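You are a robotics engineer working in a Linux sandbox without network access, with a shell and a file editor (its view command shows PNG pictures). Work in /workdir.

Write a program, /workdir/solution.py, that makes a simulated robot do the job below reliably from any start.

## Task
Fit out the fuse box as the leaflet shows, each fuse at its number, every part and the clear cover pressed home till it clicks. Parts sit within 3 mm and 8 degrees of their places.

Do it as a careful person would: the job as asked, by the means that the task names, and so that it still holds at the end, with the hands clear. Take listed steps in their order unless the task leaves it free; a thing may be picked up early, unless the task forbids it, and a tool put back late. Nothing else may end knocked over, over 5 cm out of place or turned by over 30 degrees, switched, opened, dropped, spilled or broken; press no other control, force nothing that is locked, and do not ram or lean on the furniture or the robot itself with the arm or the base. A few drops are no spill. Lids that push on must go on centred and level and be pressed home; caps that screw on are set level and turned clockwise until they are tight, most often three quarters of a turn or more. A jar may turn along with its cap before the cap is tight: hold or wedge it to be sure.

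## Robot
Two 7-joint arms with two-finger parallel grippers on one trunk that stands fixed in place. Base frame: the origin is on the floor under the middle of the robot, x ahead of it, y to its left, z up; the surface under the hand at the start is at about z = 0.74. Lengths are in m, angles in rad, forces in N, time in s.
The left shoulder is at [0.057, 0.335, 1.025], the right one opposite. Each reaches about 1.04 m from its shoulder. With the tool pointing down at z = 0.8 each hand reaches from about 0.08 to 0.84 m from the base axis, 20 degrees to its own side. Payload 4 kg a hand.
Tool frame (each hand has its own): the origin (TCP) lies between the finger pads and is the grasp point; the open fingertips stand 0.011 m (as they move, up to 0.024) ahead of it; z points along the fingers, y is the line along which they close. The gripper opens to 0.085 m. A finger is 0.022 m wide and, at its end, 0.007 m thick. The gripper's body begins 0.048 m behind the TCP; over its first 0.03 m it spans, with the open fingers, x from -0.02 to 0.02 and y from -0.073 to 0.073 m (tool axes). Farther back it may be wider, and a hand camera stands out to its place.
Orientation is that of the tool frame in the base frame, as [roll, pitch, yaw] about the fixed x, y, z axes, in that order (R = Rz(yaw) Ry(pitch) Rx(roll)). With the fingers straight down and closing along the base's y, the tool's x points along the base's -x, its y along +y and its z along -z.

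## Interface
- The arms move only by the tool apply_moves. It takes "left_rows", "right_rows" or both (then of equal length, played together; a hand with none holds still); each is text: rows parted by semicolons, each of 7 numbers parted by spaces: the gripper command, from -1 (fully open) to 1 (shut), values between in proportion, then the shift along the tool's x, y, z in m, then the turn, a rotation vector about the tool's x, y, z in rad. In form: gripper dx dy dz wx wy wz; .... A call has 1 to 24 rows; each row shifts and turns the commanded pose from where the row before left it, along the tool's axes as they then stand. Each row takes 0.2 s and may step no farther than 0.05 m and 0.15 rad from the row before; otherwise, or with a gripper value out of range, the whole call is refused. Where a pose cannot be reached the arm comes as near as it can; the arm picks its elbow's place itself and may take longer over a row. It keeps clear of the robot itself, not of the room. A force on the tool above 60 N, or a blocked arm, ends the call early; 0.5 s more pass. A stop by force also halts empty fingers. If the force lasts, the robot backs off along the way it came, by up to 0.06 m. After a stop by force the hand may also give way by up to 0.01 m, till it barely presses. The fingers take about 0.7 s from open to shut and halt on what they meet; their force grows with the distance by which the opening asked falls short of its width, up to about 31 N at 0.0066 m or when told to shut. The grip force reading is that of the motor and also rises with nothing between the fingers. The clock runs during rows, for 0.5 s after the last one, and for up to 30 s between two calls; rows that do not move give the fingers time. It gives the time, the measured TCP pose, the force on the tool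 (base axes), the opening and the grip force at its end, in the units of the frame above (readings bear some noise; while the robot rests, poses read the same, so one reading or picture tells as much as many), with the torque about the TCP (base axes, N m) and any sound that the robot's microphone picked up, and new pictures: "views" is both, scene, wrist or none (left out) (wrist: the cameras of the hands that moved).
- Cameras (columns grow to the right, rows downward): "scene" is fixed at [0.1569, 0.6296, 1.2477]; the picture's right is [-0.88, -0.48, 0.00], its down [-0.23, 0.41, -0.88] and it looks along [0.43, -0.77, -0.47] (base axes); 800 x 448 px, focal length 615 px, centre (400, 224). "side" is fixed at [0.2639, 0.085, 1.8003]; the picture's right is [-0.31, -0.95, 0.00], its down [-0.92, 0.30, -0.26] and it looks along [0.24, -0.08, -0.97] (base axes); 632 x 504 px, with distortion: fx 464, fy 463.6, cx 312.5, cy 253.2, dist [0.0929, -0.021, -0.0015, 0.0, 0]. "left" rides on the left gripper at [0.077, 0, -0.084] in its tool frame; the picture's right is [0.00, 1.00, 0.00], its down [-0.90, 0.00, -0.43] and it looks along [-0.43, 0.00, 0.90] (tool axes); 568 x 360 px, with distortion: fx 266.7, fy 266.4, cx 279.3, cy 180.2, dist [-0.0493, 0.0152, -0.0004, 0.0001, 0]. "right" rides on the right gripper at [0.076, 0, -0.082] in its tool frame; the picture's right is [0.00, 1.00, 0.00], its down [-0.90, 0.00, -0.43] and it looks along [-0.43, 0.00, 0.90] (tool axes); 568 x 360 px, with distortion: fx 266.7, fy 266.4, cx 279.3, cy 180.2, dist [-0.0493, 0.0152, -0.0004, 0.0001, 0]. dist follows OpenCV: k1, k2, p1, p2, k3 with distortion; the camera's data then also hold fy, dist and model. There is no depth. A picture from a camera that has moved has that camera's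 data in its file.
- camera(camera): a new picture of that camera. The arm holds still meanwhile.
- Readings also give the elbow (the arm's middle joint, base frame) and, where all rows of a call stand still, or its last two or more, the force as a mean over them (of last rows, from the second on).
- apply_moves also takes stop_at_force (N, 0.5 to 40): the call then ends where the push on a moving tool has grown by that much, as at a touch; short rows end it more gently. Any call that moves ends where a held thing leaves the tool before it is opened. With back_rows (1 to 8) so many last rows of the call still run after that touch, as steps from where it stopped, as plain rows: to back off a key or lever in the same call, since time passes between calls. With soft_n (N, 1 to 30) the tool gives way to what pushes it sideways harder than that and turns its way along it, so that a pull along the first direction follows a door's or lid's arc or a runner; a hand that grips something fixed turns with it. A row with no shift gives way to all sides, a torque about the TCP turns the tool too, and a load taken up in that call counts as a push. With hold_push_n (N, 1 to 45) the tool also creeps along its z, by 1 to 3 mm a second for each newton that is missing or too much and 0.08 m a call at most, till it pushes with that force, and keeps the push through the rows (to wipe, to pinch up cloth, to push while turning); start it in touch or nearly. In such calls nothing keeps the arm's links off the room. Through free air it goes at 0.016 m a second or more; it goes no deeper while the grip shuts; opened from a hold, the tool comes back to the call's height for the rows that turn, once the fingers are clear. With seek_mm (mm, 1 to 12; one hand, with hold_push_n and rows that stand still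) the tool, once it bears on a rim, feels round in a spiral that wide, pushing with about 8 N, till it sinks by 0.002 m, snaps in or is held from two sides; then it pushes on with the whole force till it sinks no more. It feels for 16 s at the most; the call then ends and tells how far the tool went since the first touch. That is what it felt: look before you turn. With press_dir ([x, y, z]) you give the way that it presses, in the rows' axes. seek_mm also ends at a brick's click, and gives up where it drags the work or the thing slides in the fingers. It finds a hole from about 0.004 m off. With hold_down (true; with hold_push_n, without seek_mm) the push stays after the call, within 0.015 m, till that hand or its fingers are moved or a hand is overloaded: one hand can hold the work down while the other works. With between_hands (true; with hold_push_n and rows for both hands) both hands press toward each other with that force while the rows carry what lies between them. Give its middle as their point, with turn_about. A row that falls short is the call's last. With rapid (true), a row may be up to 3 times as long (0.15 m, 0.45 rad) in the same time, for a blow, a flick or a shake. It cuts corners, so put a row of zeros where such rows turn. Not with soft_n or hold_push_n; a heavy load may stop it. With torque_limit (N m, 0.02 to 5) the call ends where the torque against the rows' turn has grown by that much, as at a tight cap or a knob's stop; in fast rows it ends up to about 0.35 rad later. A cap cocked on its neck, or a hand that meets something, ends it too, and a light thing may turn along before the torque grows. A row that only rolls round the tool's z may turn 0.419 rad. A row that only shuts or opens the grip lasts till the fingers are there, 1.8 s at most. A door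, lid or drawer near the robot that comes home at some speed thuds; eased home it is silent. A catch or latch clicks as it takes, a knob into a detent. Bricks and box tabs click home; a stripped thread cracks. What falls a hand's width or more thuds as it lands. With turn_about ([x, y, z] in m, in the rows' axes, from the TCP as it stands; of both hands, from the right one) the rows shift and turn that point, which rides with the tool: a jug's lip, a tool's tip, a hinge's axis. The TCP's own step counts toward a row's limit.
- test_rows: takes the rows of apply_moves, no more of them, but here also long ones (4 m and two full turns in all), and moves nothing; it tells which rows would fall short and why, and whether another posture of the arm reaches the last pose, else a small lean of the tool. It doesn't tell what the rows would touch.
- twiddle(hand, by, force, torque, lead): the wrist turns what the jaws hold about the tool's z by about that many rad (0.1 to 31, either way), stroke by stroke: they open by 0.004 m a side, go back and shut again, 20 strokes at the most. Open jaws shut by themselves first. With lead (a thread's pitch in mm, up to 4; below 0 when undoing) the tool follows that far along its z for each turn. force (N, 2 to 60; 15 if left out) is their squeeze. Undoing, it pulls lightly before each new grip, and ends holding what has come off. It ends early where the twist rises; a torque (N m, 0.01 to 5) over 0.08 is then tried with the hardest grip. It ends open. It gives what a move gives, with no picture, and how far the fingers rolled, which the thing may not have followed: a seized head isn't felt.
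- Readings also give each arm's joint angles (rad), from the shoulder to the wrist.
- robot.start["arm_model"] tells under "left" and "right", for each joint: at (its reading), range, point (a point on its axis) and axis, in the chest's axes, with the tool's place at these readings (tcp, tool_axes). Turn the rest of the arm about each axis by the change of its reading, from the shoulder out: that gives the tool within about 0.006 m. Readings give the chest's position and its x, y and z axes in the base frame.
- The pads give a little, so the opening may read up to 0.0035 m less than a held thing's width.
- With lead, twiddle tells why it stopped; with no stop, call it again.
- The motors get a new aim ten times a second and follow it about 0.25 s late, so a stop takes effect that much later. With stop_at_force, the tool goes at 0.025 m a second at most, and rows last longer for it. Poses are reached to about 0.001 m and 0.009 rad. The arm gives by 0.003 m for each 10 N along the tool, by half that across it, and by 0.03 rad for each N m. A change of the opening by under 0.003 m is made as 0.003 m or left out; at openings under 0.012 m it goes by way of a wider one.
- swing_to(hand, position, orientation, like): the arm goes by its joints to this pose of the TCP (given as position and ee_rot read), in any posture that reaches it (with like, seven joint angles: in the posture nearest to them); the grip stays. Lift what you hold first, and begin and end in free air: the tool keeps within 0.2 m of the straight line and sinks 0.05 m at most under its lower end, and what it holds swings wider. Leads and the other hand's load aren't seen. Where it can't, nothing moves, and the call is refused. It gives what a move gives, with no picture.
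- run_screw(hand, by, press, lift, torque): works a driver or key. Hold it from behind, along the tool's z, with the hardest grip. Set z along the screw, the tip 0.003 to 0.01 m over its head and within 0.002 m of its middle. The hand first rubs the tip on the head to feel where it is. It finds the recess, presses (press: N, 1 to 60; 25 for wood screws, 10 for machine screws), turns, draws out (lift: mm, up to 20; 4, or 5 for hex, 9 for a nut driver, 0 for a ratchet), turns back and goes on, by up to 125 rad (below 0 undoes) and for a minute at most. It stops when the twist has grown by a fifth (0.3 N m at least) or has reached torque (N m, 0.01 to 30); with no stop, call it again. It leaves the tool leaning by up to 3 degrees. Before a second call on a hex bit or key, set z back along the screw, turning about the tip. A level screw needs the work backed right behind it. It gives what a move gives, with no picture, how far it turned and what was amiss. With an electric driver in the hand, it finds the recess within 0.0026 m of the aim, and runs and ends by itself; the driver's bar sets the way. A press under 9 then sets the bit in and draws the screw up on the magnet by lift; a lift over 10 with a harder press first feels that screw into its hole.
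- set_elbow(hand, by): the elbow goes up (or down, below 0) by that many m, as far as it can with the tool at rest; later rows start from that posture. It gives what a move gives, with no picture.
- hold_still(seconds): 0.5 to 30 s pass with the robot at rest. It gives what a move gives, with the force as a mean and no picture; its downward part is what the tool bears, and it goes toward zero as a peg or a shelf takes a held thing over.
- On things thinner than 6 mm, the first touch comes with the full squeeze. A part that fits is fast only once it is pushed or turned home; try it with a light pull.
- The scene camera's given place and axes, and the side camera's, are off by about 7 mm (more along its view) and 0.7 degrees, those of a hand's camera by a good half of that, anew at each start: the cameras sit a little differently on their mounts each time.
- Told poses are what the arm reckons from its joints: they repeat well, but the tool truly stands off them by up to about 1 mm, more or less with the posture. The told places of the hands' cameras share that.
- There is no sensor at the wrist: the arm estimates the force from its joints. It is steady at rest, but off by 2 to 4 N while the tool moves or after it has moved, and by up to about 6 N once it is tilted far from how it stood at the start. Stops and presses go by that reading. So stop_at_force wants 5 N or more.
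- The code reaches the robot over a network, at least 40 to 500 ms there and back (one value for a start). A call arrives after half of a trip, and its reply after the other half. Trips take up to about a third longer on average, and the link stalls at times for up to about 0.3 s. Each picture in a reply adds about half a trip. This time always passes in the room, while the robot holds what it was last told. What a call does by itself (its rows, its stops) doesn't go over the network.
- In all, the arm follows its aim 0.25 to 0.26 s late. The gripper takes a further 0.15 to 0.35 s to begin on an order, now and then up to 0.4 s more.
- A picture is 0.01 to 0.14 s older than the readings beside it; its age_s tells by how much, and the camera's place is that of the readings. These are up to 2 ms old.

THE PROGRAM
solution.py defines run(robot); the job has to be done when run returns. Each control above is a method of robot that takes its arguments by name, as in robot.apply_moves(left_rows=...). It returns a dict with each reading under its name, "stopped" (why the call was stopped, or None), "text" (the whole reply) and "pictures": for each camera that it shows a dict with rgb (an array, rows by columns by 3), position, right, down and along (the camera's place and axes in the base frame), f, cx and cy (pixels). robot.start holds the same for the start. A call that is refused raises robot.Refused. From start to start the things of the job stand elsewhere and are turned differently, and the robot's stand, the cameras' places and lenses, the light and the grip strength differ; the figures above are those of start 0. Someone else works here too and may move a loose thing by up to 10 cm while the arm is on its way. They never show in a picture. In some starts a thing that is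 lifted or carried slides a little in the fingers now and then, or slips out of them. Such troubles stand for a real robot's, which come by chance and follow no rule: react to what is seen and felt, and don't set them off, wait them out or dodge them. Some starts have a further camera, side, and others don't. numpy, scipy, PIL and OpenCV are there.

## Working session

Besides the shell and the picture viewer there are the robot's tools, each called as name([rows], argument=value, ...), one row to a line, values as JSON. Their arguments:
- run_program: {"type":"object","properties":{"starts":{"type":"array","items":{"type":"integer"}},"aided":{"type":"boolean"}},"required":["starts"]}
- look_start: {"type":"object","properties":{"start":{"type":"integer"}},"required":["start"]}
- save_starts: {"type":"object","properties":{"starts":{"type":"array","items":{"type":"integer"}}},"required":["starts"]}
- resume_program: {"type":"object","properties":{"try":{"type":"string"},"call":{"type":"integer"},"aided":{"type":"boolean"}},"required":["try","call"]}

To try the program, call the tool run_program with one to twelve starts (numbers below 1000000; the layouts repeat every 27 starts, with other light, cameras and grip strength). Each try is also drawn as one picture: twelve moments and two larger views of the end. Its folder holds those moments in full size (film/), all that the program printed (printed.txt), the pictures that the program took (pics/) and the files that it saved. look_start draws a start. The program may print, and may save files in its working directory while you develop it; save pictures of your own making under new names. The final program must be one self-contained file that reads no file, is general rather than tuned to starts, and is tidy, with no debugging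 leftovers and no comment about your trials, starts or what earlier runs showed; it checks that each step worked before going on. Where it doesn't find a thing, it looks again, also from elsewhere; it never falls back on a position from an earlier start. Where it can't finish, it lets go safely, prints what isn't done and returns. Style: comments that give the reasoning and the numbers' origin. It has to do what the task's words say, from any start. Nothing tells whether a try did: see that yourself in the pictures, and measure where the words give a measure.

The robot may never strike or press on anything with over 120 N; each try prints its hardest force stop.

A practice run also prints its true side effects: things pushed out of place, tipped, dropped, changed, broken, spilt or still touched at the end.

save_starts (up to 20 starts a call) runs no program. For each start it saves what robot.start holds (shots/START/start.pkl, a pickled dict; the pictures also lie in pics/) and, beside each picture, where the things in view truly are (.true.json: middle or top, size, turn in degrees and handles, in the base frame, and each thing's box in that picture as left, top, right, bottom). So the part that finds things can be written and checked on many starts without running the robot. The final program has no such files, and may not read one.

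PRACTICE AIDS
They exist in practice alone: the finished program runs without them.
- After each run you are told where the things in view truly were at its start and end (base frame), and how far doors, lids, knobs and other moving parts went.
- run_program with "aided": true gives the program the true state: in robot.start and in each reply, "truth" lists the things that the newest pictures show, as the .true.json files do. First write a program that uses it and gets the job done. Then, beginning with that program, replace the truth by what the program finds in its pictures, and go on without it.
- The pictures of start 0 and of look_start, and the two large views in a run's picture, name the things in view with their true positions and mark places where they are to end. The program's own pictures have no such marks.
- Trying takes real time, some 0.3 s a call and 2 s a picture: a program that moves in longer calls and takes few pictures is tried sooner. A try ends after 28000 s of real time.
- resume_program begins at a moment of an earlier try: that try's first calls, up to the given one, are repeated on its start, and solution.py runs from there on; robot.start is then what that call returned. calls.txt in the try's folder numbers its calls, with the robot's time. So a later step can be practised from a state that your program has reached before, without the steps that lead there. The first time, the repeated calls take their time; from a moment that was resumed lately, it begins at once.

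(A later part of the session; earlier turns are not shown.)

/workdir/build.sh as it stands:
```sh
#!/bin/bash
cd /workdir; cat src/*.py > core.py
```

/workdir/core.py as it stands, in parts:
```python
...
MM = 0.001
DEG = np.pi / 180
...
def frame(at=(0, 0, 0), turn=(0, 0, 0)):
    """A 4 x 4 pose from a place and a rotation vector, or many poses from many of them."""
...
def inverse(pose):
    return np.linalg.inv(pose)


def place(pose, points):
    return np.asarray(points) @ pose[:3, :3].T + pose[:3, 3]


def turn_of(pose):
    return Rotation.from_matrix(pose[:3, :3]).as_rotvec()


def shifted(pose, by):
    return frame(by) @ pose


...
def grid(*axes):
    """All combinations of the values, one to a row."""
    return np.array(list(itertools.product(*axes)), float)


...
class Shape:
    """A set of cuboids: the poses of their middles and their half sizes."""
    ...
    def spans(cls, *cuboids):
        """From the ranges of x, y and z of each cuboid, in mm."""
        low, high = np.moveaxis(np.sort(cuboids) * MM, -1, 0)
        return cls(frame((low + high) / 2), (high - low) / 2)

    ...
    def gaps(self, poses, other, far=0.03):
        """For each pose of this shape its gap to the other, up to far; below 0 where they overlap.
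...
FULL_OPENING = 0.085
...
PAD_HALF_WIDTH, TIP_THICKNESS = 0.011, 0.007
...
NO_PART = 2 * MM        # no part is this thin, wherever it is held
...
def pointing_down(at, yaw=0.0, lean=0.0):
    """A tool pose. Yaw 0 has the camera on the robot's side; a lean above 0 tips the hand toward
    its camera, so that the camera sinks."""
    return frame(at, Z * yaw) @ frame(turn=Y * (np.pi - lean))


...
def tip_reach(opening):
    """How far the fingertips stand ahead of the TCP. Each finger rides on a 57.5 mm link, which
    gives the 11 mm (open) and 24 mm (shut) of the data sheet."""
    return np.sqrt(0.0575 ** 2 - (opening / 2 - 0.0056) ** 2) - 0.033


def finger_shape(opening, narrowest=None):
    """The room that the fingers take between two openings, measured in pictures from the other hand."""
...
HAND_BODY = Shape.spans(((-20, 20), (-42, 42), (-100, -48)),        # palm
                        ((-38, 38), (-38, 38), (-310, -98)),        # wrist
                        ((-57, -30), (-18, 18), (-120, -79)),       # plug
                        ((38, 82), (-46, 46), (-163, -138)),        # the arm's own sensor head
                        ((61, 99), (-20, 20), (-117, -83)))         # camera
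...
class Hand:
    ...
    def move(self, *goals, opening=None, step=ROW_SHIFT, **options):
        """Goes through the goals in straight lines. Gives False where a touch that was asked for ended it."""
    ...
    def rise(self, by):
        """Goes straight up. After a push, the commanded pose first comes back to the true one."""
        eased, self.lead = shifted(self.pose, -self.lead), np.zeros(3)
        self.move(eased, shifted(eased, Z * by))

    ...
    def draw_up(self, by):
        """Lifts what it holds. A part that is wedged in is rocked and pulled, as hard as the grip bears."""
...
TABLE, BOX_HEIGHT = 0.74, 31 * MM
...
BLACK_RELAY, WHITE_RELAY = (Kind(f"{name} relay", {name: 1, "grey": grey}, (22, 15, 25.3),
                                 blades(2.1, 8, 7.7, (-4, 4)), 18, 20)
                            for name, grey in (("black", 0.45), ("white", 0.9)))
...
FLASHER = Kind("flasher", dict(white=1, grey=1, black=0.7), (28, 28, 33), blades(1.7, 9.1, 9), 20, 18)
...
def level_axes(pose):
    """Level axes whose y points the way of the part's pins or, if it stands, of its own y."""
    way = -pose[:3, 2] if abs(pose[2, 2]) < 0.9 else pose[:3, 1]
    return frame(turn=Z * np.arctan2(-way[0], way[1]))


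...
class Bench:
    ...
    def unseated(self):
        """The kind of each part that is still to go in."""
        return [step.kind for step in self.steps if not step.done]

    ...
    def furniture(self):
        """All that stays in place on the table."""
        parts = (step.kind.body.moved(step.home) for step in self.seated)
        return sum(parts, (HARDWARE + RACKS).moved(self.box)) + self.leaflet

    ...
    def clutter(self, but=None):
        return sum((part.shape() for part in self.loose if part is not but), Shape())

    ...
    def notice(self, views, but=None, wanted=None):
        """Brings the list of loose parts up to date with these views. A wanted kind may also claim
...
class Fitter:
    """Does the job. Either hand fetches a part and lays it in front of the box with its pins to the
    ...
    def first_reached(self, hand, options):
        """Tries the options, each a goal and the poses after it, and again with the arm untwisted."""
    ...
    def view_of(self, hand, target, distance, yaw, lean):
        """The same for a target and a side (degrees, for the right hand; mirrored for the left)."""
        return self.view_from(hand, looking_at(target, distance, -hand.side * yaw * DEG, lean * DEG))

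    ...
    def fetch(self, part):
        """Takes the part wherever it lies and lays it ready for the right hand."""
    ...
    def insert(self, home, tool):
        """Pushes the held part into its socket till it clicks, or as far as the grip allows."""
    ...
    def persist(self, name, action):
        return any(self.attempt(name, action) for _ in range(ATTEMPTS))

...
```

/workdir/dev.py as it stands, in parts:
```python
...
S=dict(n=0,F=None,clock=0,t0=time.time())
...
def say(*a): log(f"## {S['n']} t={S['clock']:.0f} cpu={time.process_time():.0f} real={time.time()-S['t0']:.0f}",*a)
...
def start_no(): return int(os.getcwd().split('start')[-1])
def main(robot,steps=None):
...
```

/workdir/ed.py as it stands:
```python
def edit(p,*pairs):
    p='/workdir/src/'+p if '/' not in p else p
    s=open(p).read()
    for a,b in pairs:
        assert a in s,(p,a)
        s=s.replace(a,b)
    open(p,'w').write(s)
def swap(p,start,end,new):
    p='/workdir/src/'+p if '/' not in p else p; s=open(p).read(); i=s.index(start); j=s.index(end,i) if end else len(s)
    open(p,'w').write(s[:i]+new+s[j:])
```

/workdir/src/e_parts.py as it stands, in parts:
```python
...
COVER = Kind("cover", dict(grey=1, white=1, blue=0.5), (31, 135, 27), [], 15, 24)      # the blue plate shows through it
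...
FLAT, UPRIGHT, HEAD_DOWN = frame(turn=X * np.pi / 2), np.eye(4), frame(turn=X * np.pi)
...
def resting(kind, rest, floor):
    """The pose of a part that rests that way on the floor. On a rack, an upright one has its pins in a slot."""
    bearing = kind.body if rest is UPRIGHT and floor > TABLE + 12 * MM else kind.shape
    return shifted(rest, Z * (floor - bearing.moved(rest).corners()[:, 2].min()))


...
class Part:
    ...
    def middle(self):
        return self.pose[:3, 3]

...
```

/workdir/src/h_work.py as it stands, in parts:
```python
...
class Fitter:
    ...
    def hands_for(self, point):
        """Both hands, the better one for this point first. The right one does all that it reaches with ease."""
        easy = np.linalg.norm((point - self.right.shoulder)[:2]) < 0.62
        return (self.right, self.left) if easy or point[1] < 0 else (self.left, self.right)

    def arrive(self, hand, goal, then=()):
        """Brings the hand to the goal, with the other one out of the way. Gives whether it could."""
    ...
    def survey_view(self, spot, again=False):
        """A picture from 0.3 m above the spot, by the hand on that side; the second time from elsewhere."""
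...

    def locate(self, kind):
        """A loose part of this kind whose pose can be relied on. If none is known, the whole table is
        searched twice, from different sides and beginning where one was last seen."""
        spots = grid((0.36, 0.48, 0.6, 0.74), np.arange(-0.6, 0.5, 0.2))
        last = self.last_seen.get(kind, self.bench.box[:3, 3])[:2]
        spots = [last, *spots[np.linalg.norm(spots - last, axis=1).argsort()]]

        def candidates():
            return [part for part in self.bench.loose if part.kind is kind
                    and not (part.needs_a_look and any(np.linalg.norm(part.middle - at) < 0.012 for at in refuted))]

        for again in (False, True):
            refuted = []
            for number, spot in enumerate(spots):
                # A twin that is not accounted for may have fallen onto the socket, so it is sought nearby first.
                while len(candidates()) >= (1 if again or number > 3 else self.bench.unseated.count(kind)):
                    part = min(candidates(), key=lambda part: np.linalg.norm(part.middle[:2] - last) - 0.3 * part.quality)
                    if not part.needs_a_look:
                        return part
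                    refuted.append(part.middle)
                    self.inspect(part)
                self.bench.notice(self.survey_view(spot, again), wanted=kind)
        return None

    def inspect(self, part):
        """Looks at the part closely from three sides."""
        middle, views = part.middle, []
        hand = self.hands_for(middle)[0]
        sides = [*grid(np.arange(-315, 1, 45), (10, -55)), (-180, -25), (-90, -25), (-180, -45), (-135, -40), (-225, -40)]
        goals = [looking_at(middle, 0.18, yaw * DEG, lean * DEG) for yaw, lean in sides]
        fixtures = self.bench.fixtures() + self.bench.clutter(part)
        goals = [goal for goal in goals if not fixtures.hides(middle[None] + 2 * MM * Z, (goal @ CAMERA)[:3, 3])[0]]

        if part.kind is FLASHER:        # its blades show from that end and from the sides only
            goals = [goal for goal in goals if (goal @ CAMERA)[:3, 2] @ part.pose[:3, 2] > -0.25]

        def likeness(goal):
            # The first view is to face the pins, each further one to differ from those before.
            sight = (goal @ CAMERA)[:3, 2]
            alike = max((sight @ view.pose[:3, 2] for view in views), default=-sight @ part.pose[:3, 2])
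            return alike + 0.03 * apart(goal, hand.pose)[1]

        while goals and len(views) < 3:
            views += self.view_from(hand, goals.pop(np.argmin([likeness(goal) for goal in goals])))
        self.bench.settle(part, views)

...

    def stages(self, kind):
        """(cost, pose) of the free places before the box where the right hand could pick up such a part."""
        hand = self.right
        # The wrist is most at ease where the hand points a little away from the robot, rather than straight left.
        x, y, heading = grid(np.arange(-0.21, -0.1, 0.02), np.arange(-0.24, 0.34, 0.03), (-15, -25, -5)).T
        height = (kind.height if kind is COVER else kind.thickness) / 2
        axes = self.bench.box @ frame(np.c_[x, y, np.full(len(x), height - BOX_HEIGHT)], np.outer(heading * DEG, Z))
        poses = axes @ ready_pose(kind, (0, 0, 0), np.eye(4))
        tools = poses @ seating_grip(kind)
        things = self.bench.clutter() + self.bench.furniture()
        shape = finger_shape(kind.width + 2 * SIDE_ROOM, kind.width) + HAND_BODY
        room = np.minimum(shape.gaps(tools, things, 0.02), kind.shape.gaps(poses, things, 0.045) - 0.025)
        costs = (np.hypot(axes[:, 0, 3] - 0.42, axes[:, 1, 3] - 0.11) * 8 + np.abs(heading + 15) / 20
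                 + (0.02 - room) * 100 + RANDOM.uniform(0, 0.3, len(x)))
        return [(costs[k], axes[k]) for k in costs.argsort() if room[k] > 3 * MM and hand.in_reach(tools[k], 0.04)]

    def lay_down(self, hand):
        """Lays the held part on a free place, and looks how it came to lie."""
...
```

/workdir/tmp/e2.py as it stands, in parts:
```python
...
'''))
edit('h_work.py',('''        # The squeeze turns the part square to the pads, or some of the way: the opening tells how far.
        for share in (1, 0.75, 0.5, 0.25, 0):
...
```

```bash
cd /workdir && python - <<'E'
from ed import edit,swap
swap('h_work.py','    def locate(self, kind):','    def inspect(self, part):','''    def locate(self, kind):
        """A loose part of this kind whose pose can be relied on. If none is known, the whole table is
        searched twice, from different sides and beginning where one was last seen."""
        spots = grid((0.36, 0.48, 0.6, 0.74), np.arange(-0.6, 0.5, 0.2))
        last = self.last_seen.get(kind, self.right.rest[:3, 3])[:2]
        spots = [last, *spots[np.linalg.norm(spots - last, axis=1).argsort()]]

        def candidates():
            return [part for part in self.bench.loose if part.kind is kind
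                    and not (part.needs_a_look and any(np.linalg.norm(part.middle - at) < 0.012 for at in refuted))]

        for again in (False, True):
            refuted = []
            for number, spot in enumerate(spots):
                # A twin that is not accounted for may have fallen onto the box, so it is sought nearby first.
                while len(candidates()) >= (1 if again or number > 4 else self.bench.unseated.count(kind)):
                    part = min(candidates(), key=lambda part: np.linalg.norm(part.middle[:2] - last) - 0.3 * part.quality)
                    if not part.needs_a_look:
                        return part
                    refuted.append(part.middle)
                    self.inspect(part)
                if number != 4 or kind is COVER or not self.grope(kind, last, np.inf if again else 0.06):
                    self.bench.notice(self.survey_view(spot, again), wanted=kind)
        return None

''')
edit('h_work.py',('''    def stages(self, kind):''','''    def grope(self, kind, near, within):
        """Feels for a part that can't be seen against the box: the fingers shut over one free patch of it
        after another, nearest first. Lays down what they catch, and gives whether there was anything."""
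        opening, bench = 0.065, self.bench
        spots = place(bench.box, grid((-27, 0, 33, 68, 99), np.arange(55, -150, -24), [0]) * MM)
        distances = np.linalg.norm(spots[:, :2] - near, axis=1)
        for spot in spots[distances.argsort()][:(distances < within).sum()]:
            things = bench.furniture() + bench.clutter()
            # The floors are the case, the fuse block and the relay sockets.
            for floor, lean, hand in itertools.product((-8, 0, 6), (0, 20 * DEG), self.hands_for(spot)):
                tool = pointing_down((0, 0, 0), turn_of(bench.box)[2], lean)
                tool = shifted(tool, spot + Z * (floor + 2) * MM - place(tool, Z * tip_reach(0)))
                tool = shifted(tool, Z * PAD_HALF_WIDTH * np.sin(lean))
                hand.asked = opening
                if (finger_shape(opening, 0).gaps(tool, things)[0] > 1.5 * MM
                        and self.arrive(hand, shifted(tool, Z * 0.04), [tool])):
                    break
            else:
                continue
            hand.move(opening=opening)
            if hand.move(tool, step=4 * MM, stop_at_force=6) or hand.pose[2, 3] < tool[2, 3] + 3 * MM:
                hand.move(opening=0)
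                if hand.opening > NO_PART:      # how it is held isn't known, but it reaches no lower than the floor
                    pose = shifted(resting(kind, FLAT, spot[2] + floor * MM), spot * (1, 1, 0))
                    hand.kind, hand.held, hand.taken_at = kind, inverse(hand.pose) @ pose, hand.pose
                    hand.draw_up(0.045)
                    self.lay_down(hand)
                    return True
            hand.rise(tool[2, 3] + 0.04 - hand.pose[2, 3])
        return False

    def stages(self, kind):'''))
E
grep -n "def resting" -A4 src/e_parts.py; ./build.sh; python -c "import core"
```

```text
56:def resting(kind, rest, floor):
57-    """The pose of a part that rests that way on the floor. On a rack, an upright one has its pins in a slot."""
58-    bearing = kind.body if rest is UPRIGHT and floor > TABLE + 12 * MM else kind.shape
59-    return shifted(rest, Z * (floor - bearing.moved(rest).corners()[:, 2].min()))
60-
```

```bash
cd /workdir && python - <<'E'
from ed import edit
edit('h_work.py',('''                tool = shifted(tool, spot + Z * (floor + 2) * MM - place(tool, Z * tip_reach(0)))
                tool = shifted(tool, Z * PAD_HALF_WIDTH * np.sin(lean))
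''','''                rise = (floor + 2.5) * MM + PAD_HALF_WIDTH * np.sin(lean)
                tool = shifted(tool, spot + Z * rise - place(tool, Z * tip_reach(0)))
'''))
E
./build.sh; cat > solution.py <<'E'
import sys; sys.path.insert(0,'/workdir')
import dev
from core import *
from dev import S,say,log
def cover_exp(F,tilt):
    h=F.right; B=F.bench
    F.persist('cover',lambda:F.fetch(F.locate(COVER)))
    part=F.locate(COVER); c=part.middle; yaw=turn_of(level_axes(part.pose))[2]; B.loose.remove(part)
    things=B.clutter()+B.furniture()
    T0=frame(turn=X*tilt*DEG)@pointing_down((0,0,0),0)
    ys=sorted(np.arange(-.15,.25,.02),key=lambda y:-min((finger_shape(.031)+HAND_BODY+Shape.spans(((-70,70),(-50,30),(0,30)))).gaps(shifted(T0,(.39,y,.775)),things,.04)[0],.04)+abs(y-.08)*.02)
    for k in range(5):
        yaw=(yaw+np.pi/2+np.pi)%np.pi-np.pi/2 if k==0 else 0
        T=pointing_down(np.r_[c[:2],B.table+.016+tip_reach(.03)],yaw); h.asked=.06
        if F.first_reached(h,[(shifted(T,Z*.05),T)]) is None: say('no reach'); return
        h.move(T,step=.005,stop_at_force=7); h.move(opening=0); say('width',h.opening); h.rise(.06)
        G=shifted(T0,np.array([.39,ys[0],B.table+.045])-place(T0,Z*tip_reach(.03)))
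        if F.first_reached(h,[(shifted(G,Z*.03),G)]) is None: say('no reach 2'); return
        h.move(G); h.move(shifted(G,-Z*.035),step=.002,stop_at_force=6); say('tip height',place(h.pose,Z*tip_reach(h.opening))[2]-B.table,h.opening)
        h.rise(.001); h.move(opening=h.opening+.008); h.move(h.pose@frame(-Z*.05),step=.01); h.rise(.03)
        h.asked=FULL_OPENING
        F.view_of(h,np.array([.39,ys[0],TABLE]),.3,-90,-25)
        Tr=h.robot.camera(camera='right')['truth']; Tr=Tr['things'] if isinstance(Tr,dict) else Tr
        t=[t for t in Tr if 'cover' in t['name']][0]; say('ROLLED',t); c=np.array(t['centre'])
        for y,l in((-180,10),(-270,10),(-90,10),(-135,-10)): F.view_of(h,c,.2,y,l)
def run(robot):
    s=dev.start_no(); S['cap']=800
    if s>=148:
        def fit_out(self):
            try: cover_exp(self,{148:52,149:58,150:64,151:58}[s])
            except Setback as e: say('setback',e)
        Fitter.fit_out=fit_out; dev.main(robot)
    elif s>=146: S['drop']=[FLASHER,FLASHER]; dev.main(robot,[4])
    else: S['drop']=[BLACK_RELAY,BLACK_RELAY,WHITE_RELAY]; dev.main(robot,[0,1])
E
```

```text
(no output)
```

run_program(starts=[140,141,142,143,144,145,146,147,148,149,150,151], aided=true)

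```text
start 140: the program ran to its end; ended at 783 s after 428 calls; force stops 0; side effects: none; picture: runs/038_start140/film.png
truly, at the start (base frame, m): green thirty amp fuse middle [0.788, 0.215, 0.743], turned 172.0 degrees; blue fifteen amp fuse middle [0.578, 0.26, 0.757], turned -90.0 degrees; red ten amp fuse middle [0.516, 0.131, 0.743], turned -135.0 degrees; orange five amp fuse middle [0.613, 0.38, 0.743], turned 50.0 degrees; yellow twenty amp fuse middle [0.5, 0.069, 0.743], turned 18.0 degrees; red ten amp fuse middle [0.516, 0.307, 0.743], turned 161.0 degrees; purple three amp fuse middle [0.638, 0.272, 0.743], turned 11.0 degrees; blue fifteen amp fuse middle [0.732, 0.251, 0.743], turned 147.0 degrees; black relay middle [0.468, -0.178, 0.747], turned 104.0 degrees; white relay middle [0.63, -0.233, 0.747], turned -105.0 degrees; white relay middle [0.509, -0.314, 0.747], turned -93.0 degrees; black relay middle [0.523, -0.111, 0.747], turned -46.0 degrees; round flasher middle [0.511, -0.027, 0.754], turned -14.0 degrees; brown diode middle [0.51, -0.252, 0.745], turned -35.0 degrees; blue igniter middle [0.809, -0.366, 0.752], turned -41.0 degrees; clear fuse cover middle [0.751, 0.102, 0.753], turned -94.0 degrees
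truly, at the end (base frame, m): green thirty amp fuse middle [0.788, 0.215, 0.743], turned 172.0 degrees; blue fifteen amp fuse middle [0.578, 0.26, 0.757], turned -90.0 degrees; red ten amp fuse middle [0.489, 0.166, 0.743], turned -155.0 degrees; orange five amp fuse middle [0.613, 0.38, 0.743], turned 50.0 degrees; yellow twenty amp fuse middle [0.5, 0.069, 0.743], turned 18.0 degrees; red ten amp fuse middle [0.516, 0.307, 0.743], turned 161.0 degrees; purple three amp fuse middle [0.638, 0.272, 0.743], turned 11.0 degrees; blue fifteen amp fuse middle [0.732, 0.251, 0.743], turned 147.0 degrees; black relay middle [0.665, 0.088, 0.781], turned -90.0 degrees; white relay middle [0.63, -0.233, 0.747], turned -105.0 degrees; white relay middle [0.665, 0.052, 0.781], turned 90.0 degrees; black relay middle [0.523, -0.111, 0.747], turned -46.0 degrees; round flasher middle [0.511, -0.027, 0.754], turned -14.0 degrees; brown diode middle [0.51, -0.252, 0.745], turned -35.0 degrees; blue igniter middle [0.809, -0.366, 0.752], turned -41.0 degrees; clear fuse cover middle [0.751, 0.102, 0.753], turned -94.0 degrees

start 141: the program ran to its end; ended at 803 s after 513 calls; force stops 0; side effects: none; picture: runs/038_start141/film.png
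truly, at the start (base frame, m): green thirty amp fuse middle [0.482, 0.267, 0.743], turned 92.0 degrees; blue fifteen amp fuse middle [0.441, 0.127, 0.743], turned 177.0 degrees; red ten amp fuse middle [0.7, 0.107, 0.743], turned -41.0 degrees; orange five amp fuse middle [0.395, 0.278, 0.743], turned 150.0 degrees; yellow twenty amp fuse middle [0.48, 0.118, 0.743], turned -1.0 degrees; red ten amp fuse middle [0.539, 0.298, 0.759], turned -23.0 degrees; purple three amp fuse middle [0.576, 0.235, 0.743], turned -144.0 degrees; blue fifteen amp fuse middle [0.488, 0.336, 0.743], turned -46.0 degrees; black relay middle [0.747, -0.152, 0.747], turned 15.0 degrees; white relay middle [0.503, -0.549, 0.747], turned 153.0 degrees; white relay middle [0.675, -0.2, 0.747], turned -103.0 degrees; black relay middle [0.454, -0.279, 0.747], turned 4.0 degrees; round flasher middle [0.793, -0.311, 0.754], turned -58.0 degrees; brown diode middle [0.722, -0.035, 0.745], turned -147.0 degrees; blue igniter middle [0.381, -0.348, 0.752], turned 42.0 degrees; clear fuse cover middle [0.761, 0.235, 0.753], turned 157.0 degrees
truly, at the end (base frame, m): green thirty amp fuse middle [0.482, 0.267, 0.743], turned 92.0 degrees; blue fifteen amp fuse middle [0.441, 0.127, 0.743], turned 177.0 degrees; red ten amp fuse middle [0.7, 0.107, 0.743], turned -41.0 degrees; orange five amp fuse middle [0.395, 0.278, 0.743], turned 150.0 degrees; yellow twenty amp fuse middle [0.48, 0.118, 0.743], turned -1.0 degrees; red ten amp fuse middle [0.539, 0.298, 0.759], turned -23.0 degrees; purple three amp fuse middle [0.576, 0.235, 0.743], turned -144.0 degrees; blue fifteen amp fuse middle [0.488, 0.336, 0.743], turned -46.0 degrees; black relay middle [0.379, 0.167, 0.747], turned -105.0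 degrees; white relay middle [0.577, 0.002, 0.781], turned -86.0 degrees; white relay middle [0.675, -0.2, 0.747], turned -103.0 degrees; black relay middle [0.617, 0.038, 0.786], turned -89.0 degrees; round flasher middle [0.793, -0.311, 0.754], turned -58.0 degrees; brown diode middle [0.722, -0.035, 0.745], turned -147.0 degrees; blue igniter middle [0.381, -0.348, 0.752], turned 42.0 degrees; clear fuse cover middle [0.761, 0.235, 0.753], turned 157.0 degrees
^^^^^^^^^^^^^^^^^^^^^^^^^^^^^^^^^^^^^^
  File "/workdir/core.py", line 330, in order
    self.read(getattr(self.robot, control)(**arguments))
              ~~~~~~~~~~~~~~~~~~~~~~~~~~~~^^^^^^^^^^^^^
  File "/workdir/dev.py", line 28, in call
    if S['clock']>S.get('cap',2600): raise RuntimeError('time cap')
                                     ^^^^^^^^^^^^^^^^^^^^^^^^^^^^^^
RuntimeError: time cap

start 142: the program ran to its end; ended at 802 s after 509 calls; force stops 0; side effects: fb relay2 is still touched; picture: runs/038_start142/film.png
truly, at the start (base frame, m): green thirty amp fuse middle [0.583, 0.326, 0.743], turned -86.0 degrees; blue fifteen amp fuse middle [0.314, 0.279, 0.743], turned -109.0 degrees; red ten amp fuse middle [0.473, 0.159, 0.743], turned -137.0 degrees; orange five amp fuse middle [0.377, 0.452, 0.743], turned 24.0 degrees; yellow twenty amp fuse middle [0.414, 0.285, 0.743], turned -48.0 degrees; red ten amp fuse middle [0.43, 0.244, 0.743], turned 175.0 degrees; purple three amp fuse middle [0.628, 0.31, 0.757], turned -90.0 degrees; blue fifteen amp fuse middle [0.591, 0.384, 0.743], turned -154.0 degrees; black relay middle [0.703, -0.34, 0.747], turned 180.0 degrees; white relay middle [0.471, -0.358, 0.747], turned -157.0 degrees; white relay middle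 [0.661, -0.434, 0.747], turned -101.0 degrees; black relay middle [0.417, -0.048, 0.747], turned 171.0 degrees; round flasher middle [0.791, -0.188, 0.754], turned -135.0 degrees; brown diode middle [0.483, -0.009, 0.745], turned 73.0 degrees; blue igniter middle [0.57, -0.337, 0.756], turned -26.0 degrees; clear fuse cover middle [0.702, 0.346, 0.753], turned 73.0 degrees
truly, at the end (base frame, m): green thirty amp fuse middle [0.583, 0.326, 0.743], turned -86.0 degrees; blue fifteen amp fuse middle [0.314, 0.279, 0.743], turned -109.0 degrees; red ten amp fuse middle [0.372, 0.256, 0.743], turned 45.0 degrees; orange five amp fuse middle [0.377, 0.452, 0.743], turned 24.0 degrees; yellow twenty amp fuse middle [0.414, 0.285, 0.743], turned -48.0 degrees; red ten amp fuse middle [0.432, 0.262, 0.743], turned 111.0 degrees; purple three amp fuse middle [0.628, 0.31, 0.757], turned -90.0 degrees; blue fifteen amp fuse middle [0.591, 0.384, 0.743], turned -154.0 degrees; black relay middle [0.615, 0.138, 0.782], turned 90.0 degrees; white relay middle [0.617, 0.102, 0.786], turned -90.0 degrees; white relay middle [0.423, 0.138, 0.787], turned -13.0 degrees; black relay middle [0.417, -0.048, 0.747], turned 171.0 degrees; round flasher middle [0.791, -0.188, 0.754], turned -135.0 degrees; brown diode middle [0.483, -0.009, 0.745], turned 73.0 degrees; blue igniter middle [0.57, -0.337, 0.756], turned -26.0 degrees; clear fuse cover middle [0.702, 0.346, 0.753], turned 73.0 degrees
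^^^^^^^^^^^^^^^^^^^^^^^^^^^^^^^^^^^^^^
  File "/workdir/core.py", line 330, in order
    self.read(getattr(self.robot, control)(**arguments))
              ~~~~~~~~~~~~~~~~~~~~~~~~~~~~^^^^^^^^^^^^^
  File "/workdir/dev.py", line 28, in call
    if S['clock']>S.get('cap',2600): raise RuntimeError('time cap')
                                     ^^^^^^^^^^^^^^^^^^^^^^^^^^^^^^
RuntimeError: time cap

start 143: the program ran to its end; ended at 807 s after 490 calls; force stops 0; side effects: none; picture: runs/038_start143/film.png
truly, at the start (base frame, m): green thirty amp fuse middle [0.658, 0.173, 0.743], turned 0.0 degrees; blue fifteen amp fuse middle [0.66, 0.046, 0.743], turned 75.0 degrees; red ten amp fuse middle [0.726, -0.048, 0.743], turned -48.0 degrees; orange five amp fuse middle [0.588, 0.257, 0.743], turned 86.0 degrees; yellow twenty amp fuse middle [0.483, 0.062, 0.743], turned 57.0 degrees; red ten amp fuse middle [0.356, 0.054, 0.743], turned 47.0 degrees; purple three amp fuse middle [0.696, -0.004, 0.743], turned -141.0 degrees; blue fifteen amp fuse middle [0.655, 0.258, 0.743], turned 35.0 degrees; black relay middle [0.694, -0.407, 0.747], turned -60.0 degrees; white relay middle [0.721, -0.238, 0.747], turned 169.0 degrees; white relay middle [0.587, -0.613, 0.747], turned -99.0 degrees; black relay middle [0.563, -0.47, 0.747], turned 118.0 degrees; round flasher middle [0.396, -0.237, 0.754], turned 166.0 degrees; brown diode middle [0.735, -0.314, 0.745], turned -116.0 degrees; blue igniter middle [0.53, -0.342, 0.752], turned 46.0 degrees; clear fuse cover middle [0.74, 0.13, 0.753], turned -72.0 degrees
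truly, at the end (base frame, m): green thirty amp fuse middle [0.658, 0.173, 0.743], turned 0.0 degrees; blue fifteen amp fuse middle [0.66, 0.046, 0.743], turned 75.0 degrees; red ten amp fuse middle [0.726, -0.048, 0.743], turned -48.0 degrees; orange five amp fuse middle [0.588, 0.257, 0.743], turned 86.0 degrees; yellow twenty amp fuse middle [0.483, 0.062, 0.743], turned 57.0 degrees; red ten amp fuse middle [0.356, 0.054, 0.743], turned 47.0 degrees; purple three amp fuse middle [0.696, -0.004, 0.743], turned -141.0 degrees; blue fifteen amp fuse middle [0.655, 0.258, 0.743], turned 35.0 degrees; black relay middle [0.615, -0.062, 0.781], turned -90.0 degrees; white relay middle [0.721, -0.238, 0.747], turned 169.0 degrees; white relay middle [0.337, 0.22, 0.751], turned 161.0 degrees; black relay middle [0.426, 0.159, 0.747], turned 84.0 degrees; round flasher middle [0.396, -0.237, 0.754], turned 166.0 degrees; brown diode middle [0.735, -0.314, 0.745], turned -116.0 degrees; blue igniter middle [0.53, -0.342, 0.752], turned 46.0 degrees; clear fuse cover middle [0.74, 0.13, 0.753], turned -72.0 degrees
^^^^^^^^^^^^^^^^^^^^^^^^^^^^^^^^^^^^^^
  File "/workdir/core.py", line 330, in order
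    self.read(getattr(self.robot, control)(**arguments))
              ~~~~~~~~~~~~~~~~~~~~~~~~~~~~^^^^^^^^^^^^^
  File "/workdir/dev.py", line 28, in call
    if S['clock']>S.get('cap',2600): raise RuntimeError('time cap')
                                     ^^^^^^^^^^^^^^^^^^^^^^^^^^^^^^
RuntimeError: time cap

start 144: the program ran to its end; ended at 645 s after 407 calls; force stops 0; side effects: none; picture: runs/038_start144/film.png
truly, at the start (base frame, m): green thirty amp fuse middle [0.628, 0.3, 0.757], turned -90.0 degrees; blue fifteen amp fuse middle [0.415, 0.158, 0.743], turned -143.0 degrees; red ten amp fuse middle [0.7, 0.095, 0.743], turned -154.0 degrees; orange five amp fuse middle [0.381, 0.346, 0.743], turned 87.0 degrees; yellow twenty amp fuse middle [0.406, 0.221, 0.743], turned 6.0 degrees; red ten amp fuse middle [0.386, 0.284, 0.743], turned 87.0 degrees; purple three amp fuse middle [0.706, 0.198, 0.743], turned -179.0 degrees; blue fifteen amp fuse middle [0.589, 0.297, 0.743], turned -118.0 degrees; black relay middle [0.67, -0.156, 0.752], turned -5.0 degrees; white relay middle [0.444, -0.173, 0.747], turned 179.0 degrees; white relay middle [0.725, -0.287, 0.747], turned 38.0 degrees; black relay middle [0.423, 0.027, 0.747], turned -41.0 degrees; round flasher middle [0.755, -0.416, 0.754], turned 48.0 degrees; brown diode middle [0.421, -0.126, 0.745], turned 24.0 degrees; blue igniter middle [0.338, -0.28, 0.752], turned 46.0 degrees; clear fuse cover middle [0.757, 0.268, 0.753], turned 166.0 degrees
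truly, at the end (base frame, m): green thirty amp fuse middle [0.628, 0.3, 0.757], turned -90.0 degrees; blue fifteen amp fuse middle [0.415, 0.158, 0.743], turned -143.0 degrees; red ten amp fuse middle [0.7, 0.095, 0.743], turned -154.0 degrees; orange five amp fuse middle [0.381, 0.346, 0.743], turned 87.0 degrees; yellow twenty amp fuse middle [0.406, 0.221, 0.743], turned 6.0 degrees; red ten amp fuse middle [0.386, 0.284, 0.743], turned 87.0 degrees; purple three amp fuse middle [0.706, 0.198, 0.743], turned -179.0 degrees; blue fifteen amp fuse middle [0.589, 0.297, 0.743], turned -118.0 degrees; black relay middle [0.615, 0.088, 0.782], turned 90.0 degrees; white relay middle [0.615, 0.052, 0.781], turned -90.0 degrees; white relay middle [0.725, -0.287, 0.747], turned 38.0 degrees; black relay middle [0.344, 0.038, 0.747], turned -83.0 degrees; round flasher middle [0.755, -0.416, 0.754], turned 48.0 degrees; brown diode middle [0.421, -0.126, 0.745], turned 24.0 degrees; blue igniter middle [0.338, -0.28, 0.752], turned 46.0 degrees; clear fuse cover middle [0.757, 0.268, 0.753], turned 166.0 degrees

start 145: the program ran to its end; ended at 801 s after 412 calls; force stops 0; side effects: none; picture: runs/038_start145/film.png
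truly, at the start (base frame, m): green thirty amp fuse middle [0.678, 0.2, 0.757], turned -90.0 degrees; blue fifteen amp fuse middle [0.51, 0.137, 0.743], turned 152.0 degrees; red ten amp fuse middle [0.674, 0.08, 0.747], turned -120.0 degrees; orange five amp fuse middle [0.437, 0.185, 0.743], turned 63.0 degrees; yellow twenty amp fuse middle [0.636, 0.07, 0.743], turned 107.0 degrees; red ten amp fuse middle [0.578, 0.2, 0.757], turned -90.0 degrees; purple three amp fuse middle [0.678, 0.16, 0.757], turned -90.0 degrees; blue fifteen amp fuse middle [0.736, 0.252, 0.743], turned -47.0 degrees; black relay middle [0.51, -0.506, 0.747], turned -24.0 degrees; white relay middle [0.565, -0.561, 0.747], turned 126.0 degrees; white relay middle [0.756, -0.161, 0.747], turned 20.0 degrees; black relay middle [0.78, -0.25, 0.747], turned -37.0 degrees; round flasher middle [0.722, -0.408, 0.754], turned 110.0 degrees; brown diode middle [0.691, -0.306, 0.745], turned 78.0 degrees; blue igniter middle [0.509, -0.162, 0.752], turned 21.0 degrees; clear fuse cover middle [0.836, 0.162, 0.753], turned -17.0 degrees
truly, at the end (base frame, m): green thirty amp fuse middle [0.678, 0.2, 0.757], turned -90.0 degrees; blue fifteen amp fuse middle [0.51, 0.137, 0.743], turned 152.0 degrees; red ten amp fuse middle [0.674, 0.08, 0.747], turned -120.0 degrees; orange five amp fuse middle [0.437, 0.185, 0.743], turned 63.0 degrees; yellow twenty amp fuse middle [0.636, 0.07, 0.743], turned 107.0 degrees; red ten amp fuse middle [0.578, 0.2, 0.757], turned -90.0 degrees; purple three amp fuse middle [0.678, 0.16, 0.757], turned -90.0 degrees; blue fifteen amp fuse middle [0.736, 0.252, 0.743], turned -47.0 degrees; black relay middle [0.405, 0.114, 0.757], turned -105.0 degrees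; white relay middle [0.809, -0.049, 0.751], turned -90.0 degrees; white relay middle [0.665, -0.048, 0.781], turned -90.0 degrees; black relay middle [0.665, -0.012, 0.781], turned -90.0 degrees; round flasher middle [0.722, -0.408, 0.754], turned 110.0 degrees; brown diode middle [0.691, -0.306, 0.745], turned 78.0 degrees; blue igniter middle [0.509, -0.162, 0.752], turned 21.0 degrees; clear fuse cover middle [0.836, 0.162, 0.753], turned -17.0 degrees
^^^^^^^^^^^^^^^^^^^^^^^^^^^^^^^^^^^^^^
  File "/workdir/core.py", line 330, in order
    self.read(getattr(self.robot, control)(**arguments))
              ~~~~~~~~~~~~~~~~~~~~~~~~~~~~^^^^^^^^^^^^^
  File "/workdir/dev.py", line 28, in call
    if S['clock']>S.get('cap',2600): raise RuntimeError('time cap')
                                     ^^^^^^^^^^^^^^^^^^^^^^^^^^^^^^
RuntimeError: time cap

start 146: the program ran to its end; ended at 802 s after 448 calls; force stops 0; side effects: none; picture: runs/038_start146/film.png
truly, at the start (base frame, m): green thirty amp fuse middle [0.452, 0.23, 0.743], turned 134.0 degrees; blue fifteen amp fuse middle [0.528, 0.31, 0.757], turned -90.0 degrees; red ten amp fuse middle [0.719, 0.164, 0.743], turned -32.0 degrees; orange five amp fuse middle [0.493, 0.396, 0.743], turned -177.0 degrees; yellow twenty amp fuse middle [0.538, 0.226, 0.746], turned -90.0 degrees; red ten amp fuse middle [0.485, 0.334, 0.743], turned 92.0 degrees; purple three amp fuse middle [0.628, 0.31, 0.757], turned -90.0 degrees; blue fifteen amp fuse middle [0.657, 0.396, 0.743], turned -112.0 degrees; black relay middle [0.71, -0.457, 0.747], turned 119.0 degrees; white relay middle [0.427, -0.123, 0.747], turned 68.0 degrees; white relay middle [0.691, -0.07, 0.747], turned -66.0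 degrees; black relay middle [0.731, -0.132, 0.747], turned -133.0 degrees; round flasher middle [0.612, -0.164, 0.757], turned 93.0 degrees; brown diode middle [0.482, -0.058, 0.745], turned 152.0 degrees; blue igniter middle [0.725, -0.229, 0.752], turned -72.0 degrees; clear fuse cover middle [0.723, 0.343, 0.753], turned -106.0 degrees
truly, at the end (base frame, m): green thirty amp fuse middle [0.452, 0.23, 0.743], turned 134.0 degrees; blue fifteen amp fuse middle [0.528, 0.31, 0.757], turned -90.0 degrees; red ten amp fuse middle [0.719, 0.164, 0.743], turned -32.0 degrees; orange five amp fuse middle [0.493, 0.396, 0.743], turned -177.0 degrees; yellow twenty amp fuse middle [0.538, 0.226, 0.746], turned -90.0 degrees; red ten amp fuse middle [0.485, 0.334, 0.743], turned 92.0 degrees; purple three amp fuse middle [0.628, 0.31, 0.757], turned -90.0 degrees; blue fifteen amp fuse middle [0.657, 0.396, 0.743], turned -112.0 degrees; black relay middle [0.71, -0.457, 0.747], turned 119.0 degrees; white relay middle [0.427, -0.123, 0.747], turned 68.0 degrees; white relay middle [0.691, -0.07, 0.747], turned -66.0 degrees; black relay middle [0.731, -0.132, 0.747], turned -133.0 degrees; round flasher middle [0.615, -0.012, 0.786], turned 88.0 degrees; brown diode middle [0.482, -0.058, 0.745], turned 152.0 degrees; blue igniter middle [0.725, -0.229, 0.752], turned -72.0 degrees; clear fuse cover middle [0.723, 0.343, 0.753], turned -106.0 degrees
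^^^^^^^^^^^^^^^^^^^^^^^^^^^^^^^^^^^^^^
  File "/workdir/core.py", line 330, in order
    self.read(getattr(self.robot, control)(**arguments))
              ~~~~~~~~~~~~~~~~~~~~~~~~~~~~^^^^^^^^^^^^^
  File "/workdir/dev.py", line 28, in call
    if S['clock']>S.get('cap',2600): raise RuntimeError('time cap')
                                     ^^^^^^^^^^^^^^^^^^^^^^^^^^^^^^
RuntimeError: time cap

start 147: the program ran to its end; ended at 779 s after 446 calls; force stops 0; side effects: none; picture: runs/038_start147/film.png
truly, at the start (base frame, m): green thirty amp fuse middle [0.716, 0.215, 0.743], turned -25.0 degrees; blue fifteen amp fuse middle [0.422, 0.118, 0.743], turned -127.0 degrees; red ten amp fuse middle [0.672, 0.121, 0.743], turned 125.0 degrees; orange five amp fuse middle [0.442, 0.297, 0.743], turned -70.0 degrees; yellow twenty amp fuse middle [0.461, 0.072, 0.743], turned 105.0 degrees; red ten amp fuse middle [0.591, 0.099, 0.743], turned -14.0 degrees; purple three amp fuse middle [0.628, 0.16, 0.757], turned -90.0 degrees; blue fifteen amp fuse middle [0.64, 0.281, 0.746], turned 90.0 degrees; black relay middle [0.407, -0.251, 0.747], turned 170.0 degrees; white relay middle [0.46, -0.048, 0.747], turned 159.0 degrees; white relay middle [0.396, -0.325, 0.747], turned 51.0 degrees; black relay middle [0.701, -0.424, 0.747], turned -21.0 degrees; round flasher middle [0.712, -0.329, 0.754], turned -115.0 degrees; brown diode middle [0.468, -0.317, 0.745], turned -54.0 degrees; blue igniter middle [0.824, -0.437, 0.752], turned -18.0 degrees; clear fuse cover middle [0.726, 0.089, 0.753], turned -92.0 degrees
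truly, at the end (base frame, m): green thirty amp fuse middle [0.716, 0.215, 0.743], turned -25.0 degrees; blue fifteen amp fuse middle [0.422, 0.118, 0.743], turned -127.0 degrees; red ten amp fuse middle [0.672, 0.121, 0.743], turned 125.0 degrees; orange five amp fuse middle [0.442, 0.297, 0.743], turned -70.0 degrees; yellow twenty amp fuse middle [0.461, 0.072, 0.743], turned 105.0 degrees; red ten amp fuse middle [0.591, 0.099, 0.743], turned -14.0 degrees; purple three amp fuse middle [0.628, 0.16, 0.757], turned -90.0 degrees; blue fifteen amp fuse middle [0.64, 0.281, 0.746], turned 90.0 degrees; black relay middle [0.407, -0.251, 0.747], turned 170.0 degrees; white relay middle [0.46, -0.048, 0.747], turned 159.0 degrees; white relay middle [0.396, -0.325, 0.747], turned 51.0 degrees; black relay middle [0.701, -0.424, 0.747], turned -21.0 degrees; round flasher middle [0.615, -0.162, 0.786], turned -90.0 degrees; brown diode middle [0.468, -0.317, 0.745], turned -54.0 degrees; blue igniter middle [0.824, -0.437, 0.752], turned -18.0 degrees; clear fuse cover middle [0.726, 0.089, 0.753], turned -92.0 degrees

start 148: the program ran to its end; ended at 227 s after 136 calls; force stops 0; side effects: none; picture: runs/038_start148/film.png
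truly, at the start (base frame, m): green thirty amp fuse middle [0.491, 0.216, 0.743], turned 173.0 degrees; blue fifteen amp fuse middle [0.361, 0.15, 0.743], turned -86.0 degrees; red ten amp fuse middle [0.628, 0.22, 0.757], turned -90.0 degrees; orange five amp fuse middle [0.527, 0.434, 0.743], turned -60.0 degrees; yellow twenty amp fuse middle [0.677, 0.212, 0.743], turned -159.0 degrees; red ten amp fuse middle [0.414, 0.332, 0.743], turned -148.0 degrees; purple three amp fuse middle [0.662, 0.294, 0.743], turned 8.0 degrees; blue fifteen amp fuse middle [0.66, 0.451, 0.743], turned 109.0 degrees; black relay middle [0.514, -0.511, 0.747], turned -47.0 degrees; white relay middle [0.677, 0.022, 0.747], turned 58.0 degrees; white relay middle [0.34, -0.311, 0.747], turned 90.0 degrees; black relay middle [0.644, -0.521, 0.747], turned -4.0 degrees; round flasher middle [0.709, -0.073, 0.754], turned -90.0 degrees; brown diode middle [0.574, -0.175, 0.745], turned -150.0 degrees; blue igniter middle [0.443, -0.141, 0.752], turned -27.0 degrees; clear fuse cover middle [0.816, 0.28, 0.753], turned 177.0 degrees
truly, at the end (base frame, m): green thirty amp fuse middle [0.491, 0.216, 0.743], turned 173.0 degrees; blue fifteen amp fuse middle [0.361, 0.15, 0.743], turned -86.0 degrees; red ten amp fuse middle [0.628, 0.22, 0.757], turned -90.0 degrees; orange five amp fuse middle [0.527, 0.434, 0.743], turned -60.0 degrees; yellow twenty amp fuse middle [0.677, 0.212, 0.743], turned -159.0 degrees; red ten amp fuse middle [0.414, 0.332, 0.743], turned -148.0 degrees; purple three amp fuse middle [0.662, 0.294, 0.743], turned 8.0 degrees; blue fifteen amp fuse middle [0.66, 0.451, 0.743], turned 109.0 degrees; black relay middle [0.514, -0.511, 0.747], turned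 -47.0 degrees; white relay middle [0.677, 0.022, 0.747], turned 58.0 degrees; white relay middle [0.34, -0.311, 0.747], turned 90.0 degrees; black relay middle [0.644, -0.521, 0.747], turned -4.0 degrees; round flasher middle [0.709, -0.073, 0.754], turned -90.0 degrees; brown diode middle [0.574, -0.175, 0.745], turned -150.0 degrees; blue igniter middle [0.443, -0.141, 0.752], turned -27.0 degrees; clear fuse cover middle [0.419, 0.098, 0.753], turned 75.0 degrees

start 149: the program ran to its end; ended at 218 s after 136 calls; force stops 0; side effects: none; picture: runs/038_start149/film.png
truly, at the start (base frame, m): green thirty amp fuse middle [0.678, 0.3, 0.757], turned -90.0 degrees; blue fifteen amp fuse middle [0.423, 0.127, 0.743], turned 33.0 degrees; red ten amp fuse middle [0.667, 0.181, 0.747], turned -95.0 degrees; orange five amp fuse middle [0.72, 0.33, 0.743], turned -20.0 degrees; yellow twenty amp fuse middle [0.474, 0.14, 0.743], turned -172.0 degrees; red ten amp fuse middle [0.578, 0.3, 0.757], turned -90.0 degrees; purple three amp fuse middle [0.528, 0.257, 0.743], turned 34.0 degrees; blue fifteen amp fuse middle [0.63, 0.301, 0.743], turned -136.0 degrees; black relay middle [0.428, -0.029, 0.747], turned -161.0 degrees; white relay middle [0.744, -0.229, 0.747], turned 130.0 degrees; white relay middle [0.509, -0.514, 0.747], turned -157.0 degrees; black relay middle [0.581, -0.218, 0.752], turned 87.0 degrees; round flasher middle [0.519, 0.018, 0.754], turned -124.0 degrees; brown diode middle [0.757, -0.009, 0.745], turned -86.0 degrees; blue igniter middle [0.496, -0.364, 0.752], turned 176.0 degrees; clear fuse cover middle [0.778, 0.233, 0.753], turned -60.0 degrees
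truly, at the end (base frame, m): green thirty amp fuse middle [0.678, 0.3, 0.757], turned -90.0 degrees; blue fifteen amp fuse middle [0.423, 0.127, 0.743], turned 33.0 degrees; red ten amp fuse middle [0.667, 0.181, 0.747], turned -95.0 degrees; orange five amp fuse middle [0.72, 0.33, 0.743], turned -20.0 degrees; yellow twenty amp fuse middle [0.474, 0.14, 0.743], turned -172.0 degrees; red ten amp fuse middle [0.578, 0.3, 0.757], turned -90.0 degrees; purple three amp fuse middle [0.528, 0.257, 0.743], turned 34.0 degrees; blue fifteen amp fuse middle [0.63, 0.301, 0.743], turned -136.0 degrees; black relay middle [0.428, -0.029, 0.747], turned -161.0 degrees; white relay middle [0.744, -0.229, 0.747], turned 130.0 degrees; white relay middle [0.509, -0.514, 0.747], turned -157.0 degrees; black relay middle [0.581, -0.218, 0.752], turned 87.0 degrees; round flasher middle [0.519, 0.018, 0.754], turned -124.0 degrees; brown diode middle [0.757, -0.009, 0.745], turned -86.0 degrees; blue igniter middle [0.496, -0.364, 0.752], turned 176.0 degrees; clear fuse cover middle [0.394, 0.258, 0.753], turned -106.0 degrees

start 150: the program ran to its end; ended at 224 s after 127 calls; force stops 0; side effects: none; picture: runs/038_start150/film.png
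truly, at the start (base frame, m): green thirty amp fuse middle [0.667, 0.322, 0.749], turned -176.0 degrees; blue fifteen amp fuse middle [0.487, 0.182, 0.743], turned 143.0 degrees; red ten amp fuse middle [0.628, 0.119, 0.743], turned -47.0 degrees; orange five amp fuse middle [0.64, 0.376, 0.743], turned -108.0 degrees; yellow twenty amp fuse middle [0.546, 0.14, 0.743], turned -153.0 degrees; red ten amp fuse middle [0.36, 0.195, 0.743], turned 147.0 degrees; purple three amp fuse middle [0.639, 0.211, 0.743], turned 58.0 degrees; blue fifteen amp fuse middle [0.754, 0.293, 0.743], turned -30.0 degrees; black relay middle [0.45, -0.217, 0.747], turned -44.0 degrees; white relay middle [0.746, -0.182, 0.747], turned -97.0 degrees; white relay middle [0.4, -0.359, 0.747], turned 121.0 degrees; black relay middle [0.492, -0.062, 0.747], turned 5.0 degrees; round flasher middle [0.506, 0.041, 0.754], turned -127.0 degrees; brown diode middle [0.593, -0.257, 0.749], turned 70.0 degrees; blue igniter middle [0.477, -0.391, 0.752], turned -84.0 degrees; clear fuse cover middle [0.737, 0.162, 0.753], turned 64.0 degrees
truly, at the end (base frame, m): green thirty amp fuse middle [0.667, 0.322, 0.749], turned -176.0 degrees; blue fifteen amp fuse middle [0.487, 0.182, 0.743], turned 143.0 degrees; red ten amp fuse middle [0.628, 0.119, 0.743], turned -47.0 degrees; orange five amp fuse middle [0.64, 0.376, 0.743], turned -108.0 degrees; yellow twenty amp fuse middle [0.546, 0.14, 0.743], turned -153.0 degrees; red ten amp fuse middle [0.36, 0.195, 0.743], turned 147.0 degrees; purple three amp fuse middle [0.639, 0.211, 0.743], turned 58.0 degrees; blue fifteen amp fuse middle [0.754, 0.293, 0.743], turned -30.0 degrees; black relay middle [0.45, -0.217, 0.747], turned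 -44.0 degrees; white relay middle [0.746, -0.182, 0.747], turned -97.0 degrees; white relay middle [0.4, -0.359, 0.747], turned 121.0 degrees; black relay middle [0.492, -0.062, 0.747], turned 5.0 degrees; round flasher middle [0.506, 0.041, 0.754], turned -127.0 degrees; brown diode middle [0.593, -0.257, 0.749], turned 70.0 degrees; blue igniter middle [0.477, -0.391, 0.752], turned -84.0 degrees; clear fuse cover middle [0.408, 0.073, 0.753], turned -105.0 degrees

start 151: the program ran to its end; ended at 289 s after 160 calls; force stops 0; side effects: none; picture: runs/038_start151/film.png
truly, at the start (base frame, m): green thirty amp fuse middle [0.631, 0.217, 0.743], turned -156.0 degrees; blue fifteen amp fuse middle [0.489, 0.066, 0.743], turned -58.0 degrees; red ten amp fuse middle [0.519, -0.023, 0.743], turned 8.0 degrees; orange five amp fuse middle [0.404, 0.239, 0.743], turned 137.0 degrees; yellow twenty amp fuse middle [0.578, 0.12, 0.757], turned -90.0 degrees; red ten amp fuse middle [0.39, 0.195, 0.743], turned 22.0 degrees; purple three amp fuse middle [0.648, 0.18, 0.743], turned 61.0 degrees; blue fifteen amp fuse middle [0.741, 0.321, 0.743], turned 119.0 degrees; black relay middle [0.437, -0.298, 0.747], turned 14.0 degrees; white relay middle [0.521, -0.135, 0.747], turned -56.0 degrees; white relay middle [0.515, -0.526, 0.747], turned 13.0 degrees; black relay middle [0.72, -0.334, 0.747], turned 24.0 degrees; round flasher middle [0.731, -0.505, 0.754], turned 97.0 degrees; brown diode middle [0.596, -0.604, 0.745], turned -91.0 degrees; blue igniter middle [0.469, -0.238, 0.752], turned 76.0 degrees; clear fuse cover middle [0.731, 0.163, 0.753], turned -94.0 degrees
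truly, at the end (base frame, m): green thirty amp fuse middle [0.631, 0.217, 0.743], turned -156.0 degrees; blue fifteen amp fuse middle [0.489, 0.066, 0.743], turned -58.0 degrees; red ten amp fuse middle [0.519, -0.023, 0.743], turned 8.0 degrees; orange five amp fuse middle [0.404, 0.239, 0.743], turned 137.0 degrees; yellow twenty amp fuse middle [0.578, 0.12, 0.757], turned -90.0 degrees; red ten amp fuse middle [0.39, 0.195, 0.743], turned 22.0 degrees; purple three amp fuse middle [0.648, 0.18, 0.743], turned 61.0 degrees; blue fifteen amp fuse middle [0.741, 0.321, 0.743], turned 119.0 degrees; black relay middle [0.437, -0.298, 0.747], turned 14.0 degrees; white relay middle [0.521, -0.135, 0.747], turned -56.0 degrees; white relay middle [0.515, -0.526, 0.747], turned 13.0 degrees; black relay middle [0.72, -0.334, 0.747], turned 24.0 degrees; round flasher middle [0.731, -0.505, 0.754], turned 97.0 degrees; brown diode middle [0.596, -0.604, 0.745], turned -91.0 degrees; blue igniter middle [0.469, -0.238, 0.752], turned 76.0 degrees; clear fuse cover middle [0.288, 0.061, 0.753], turned -105.0 degrees
```

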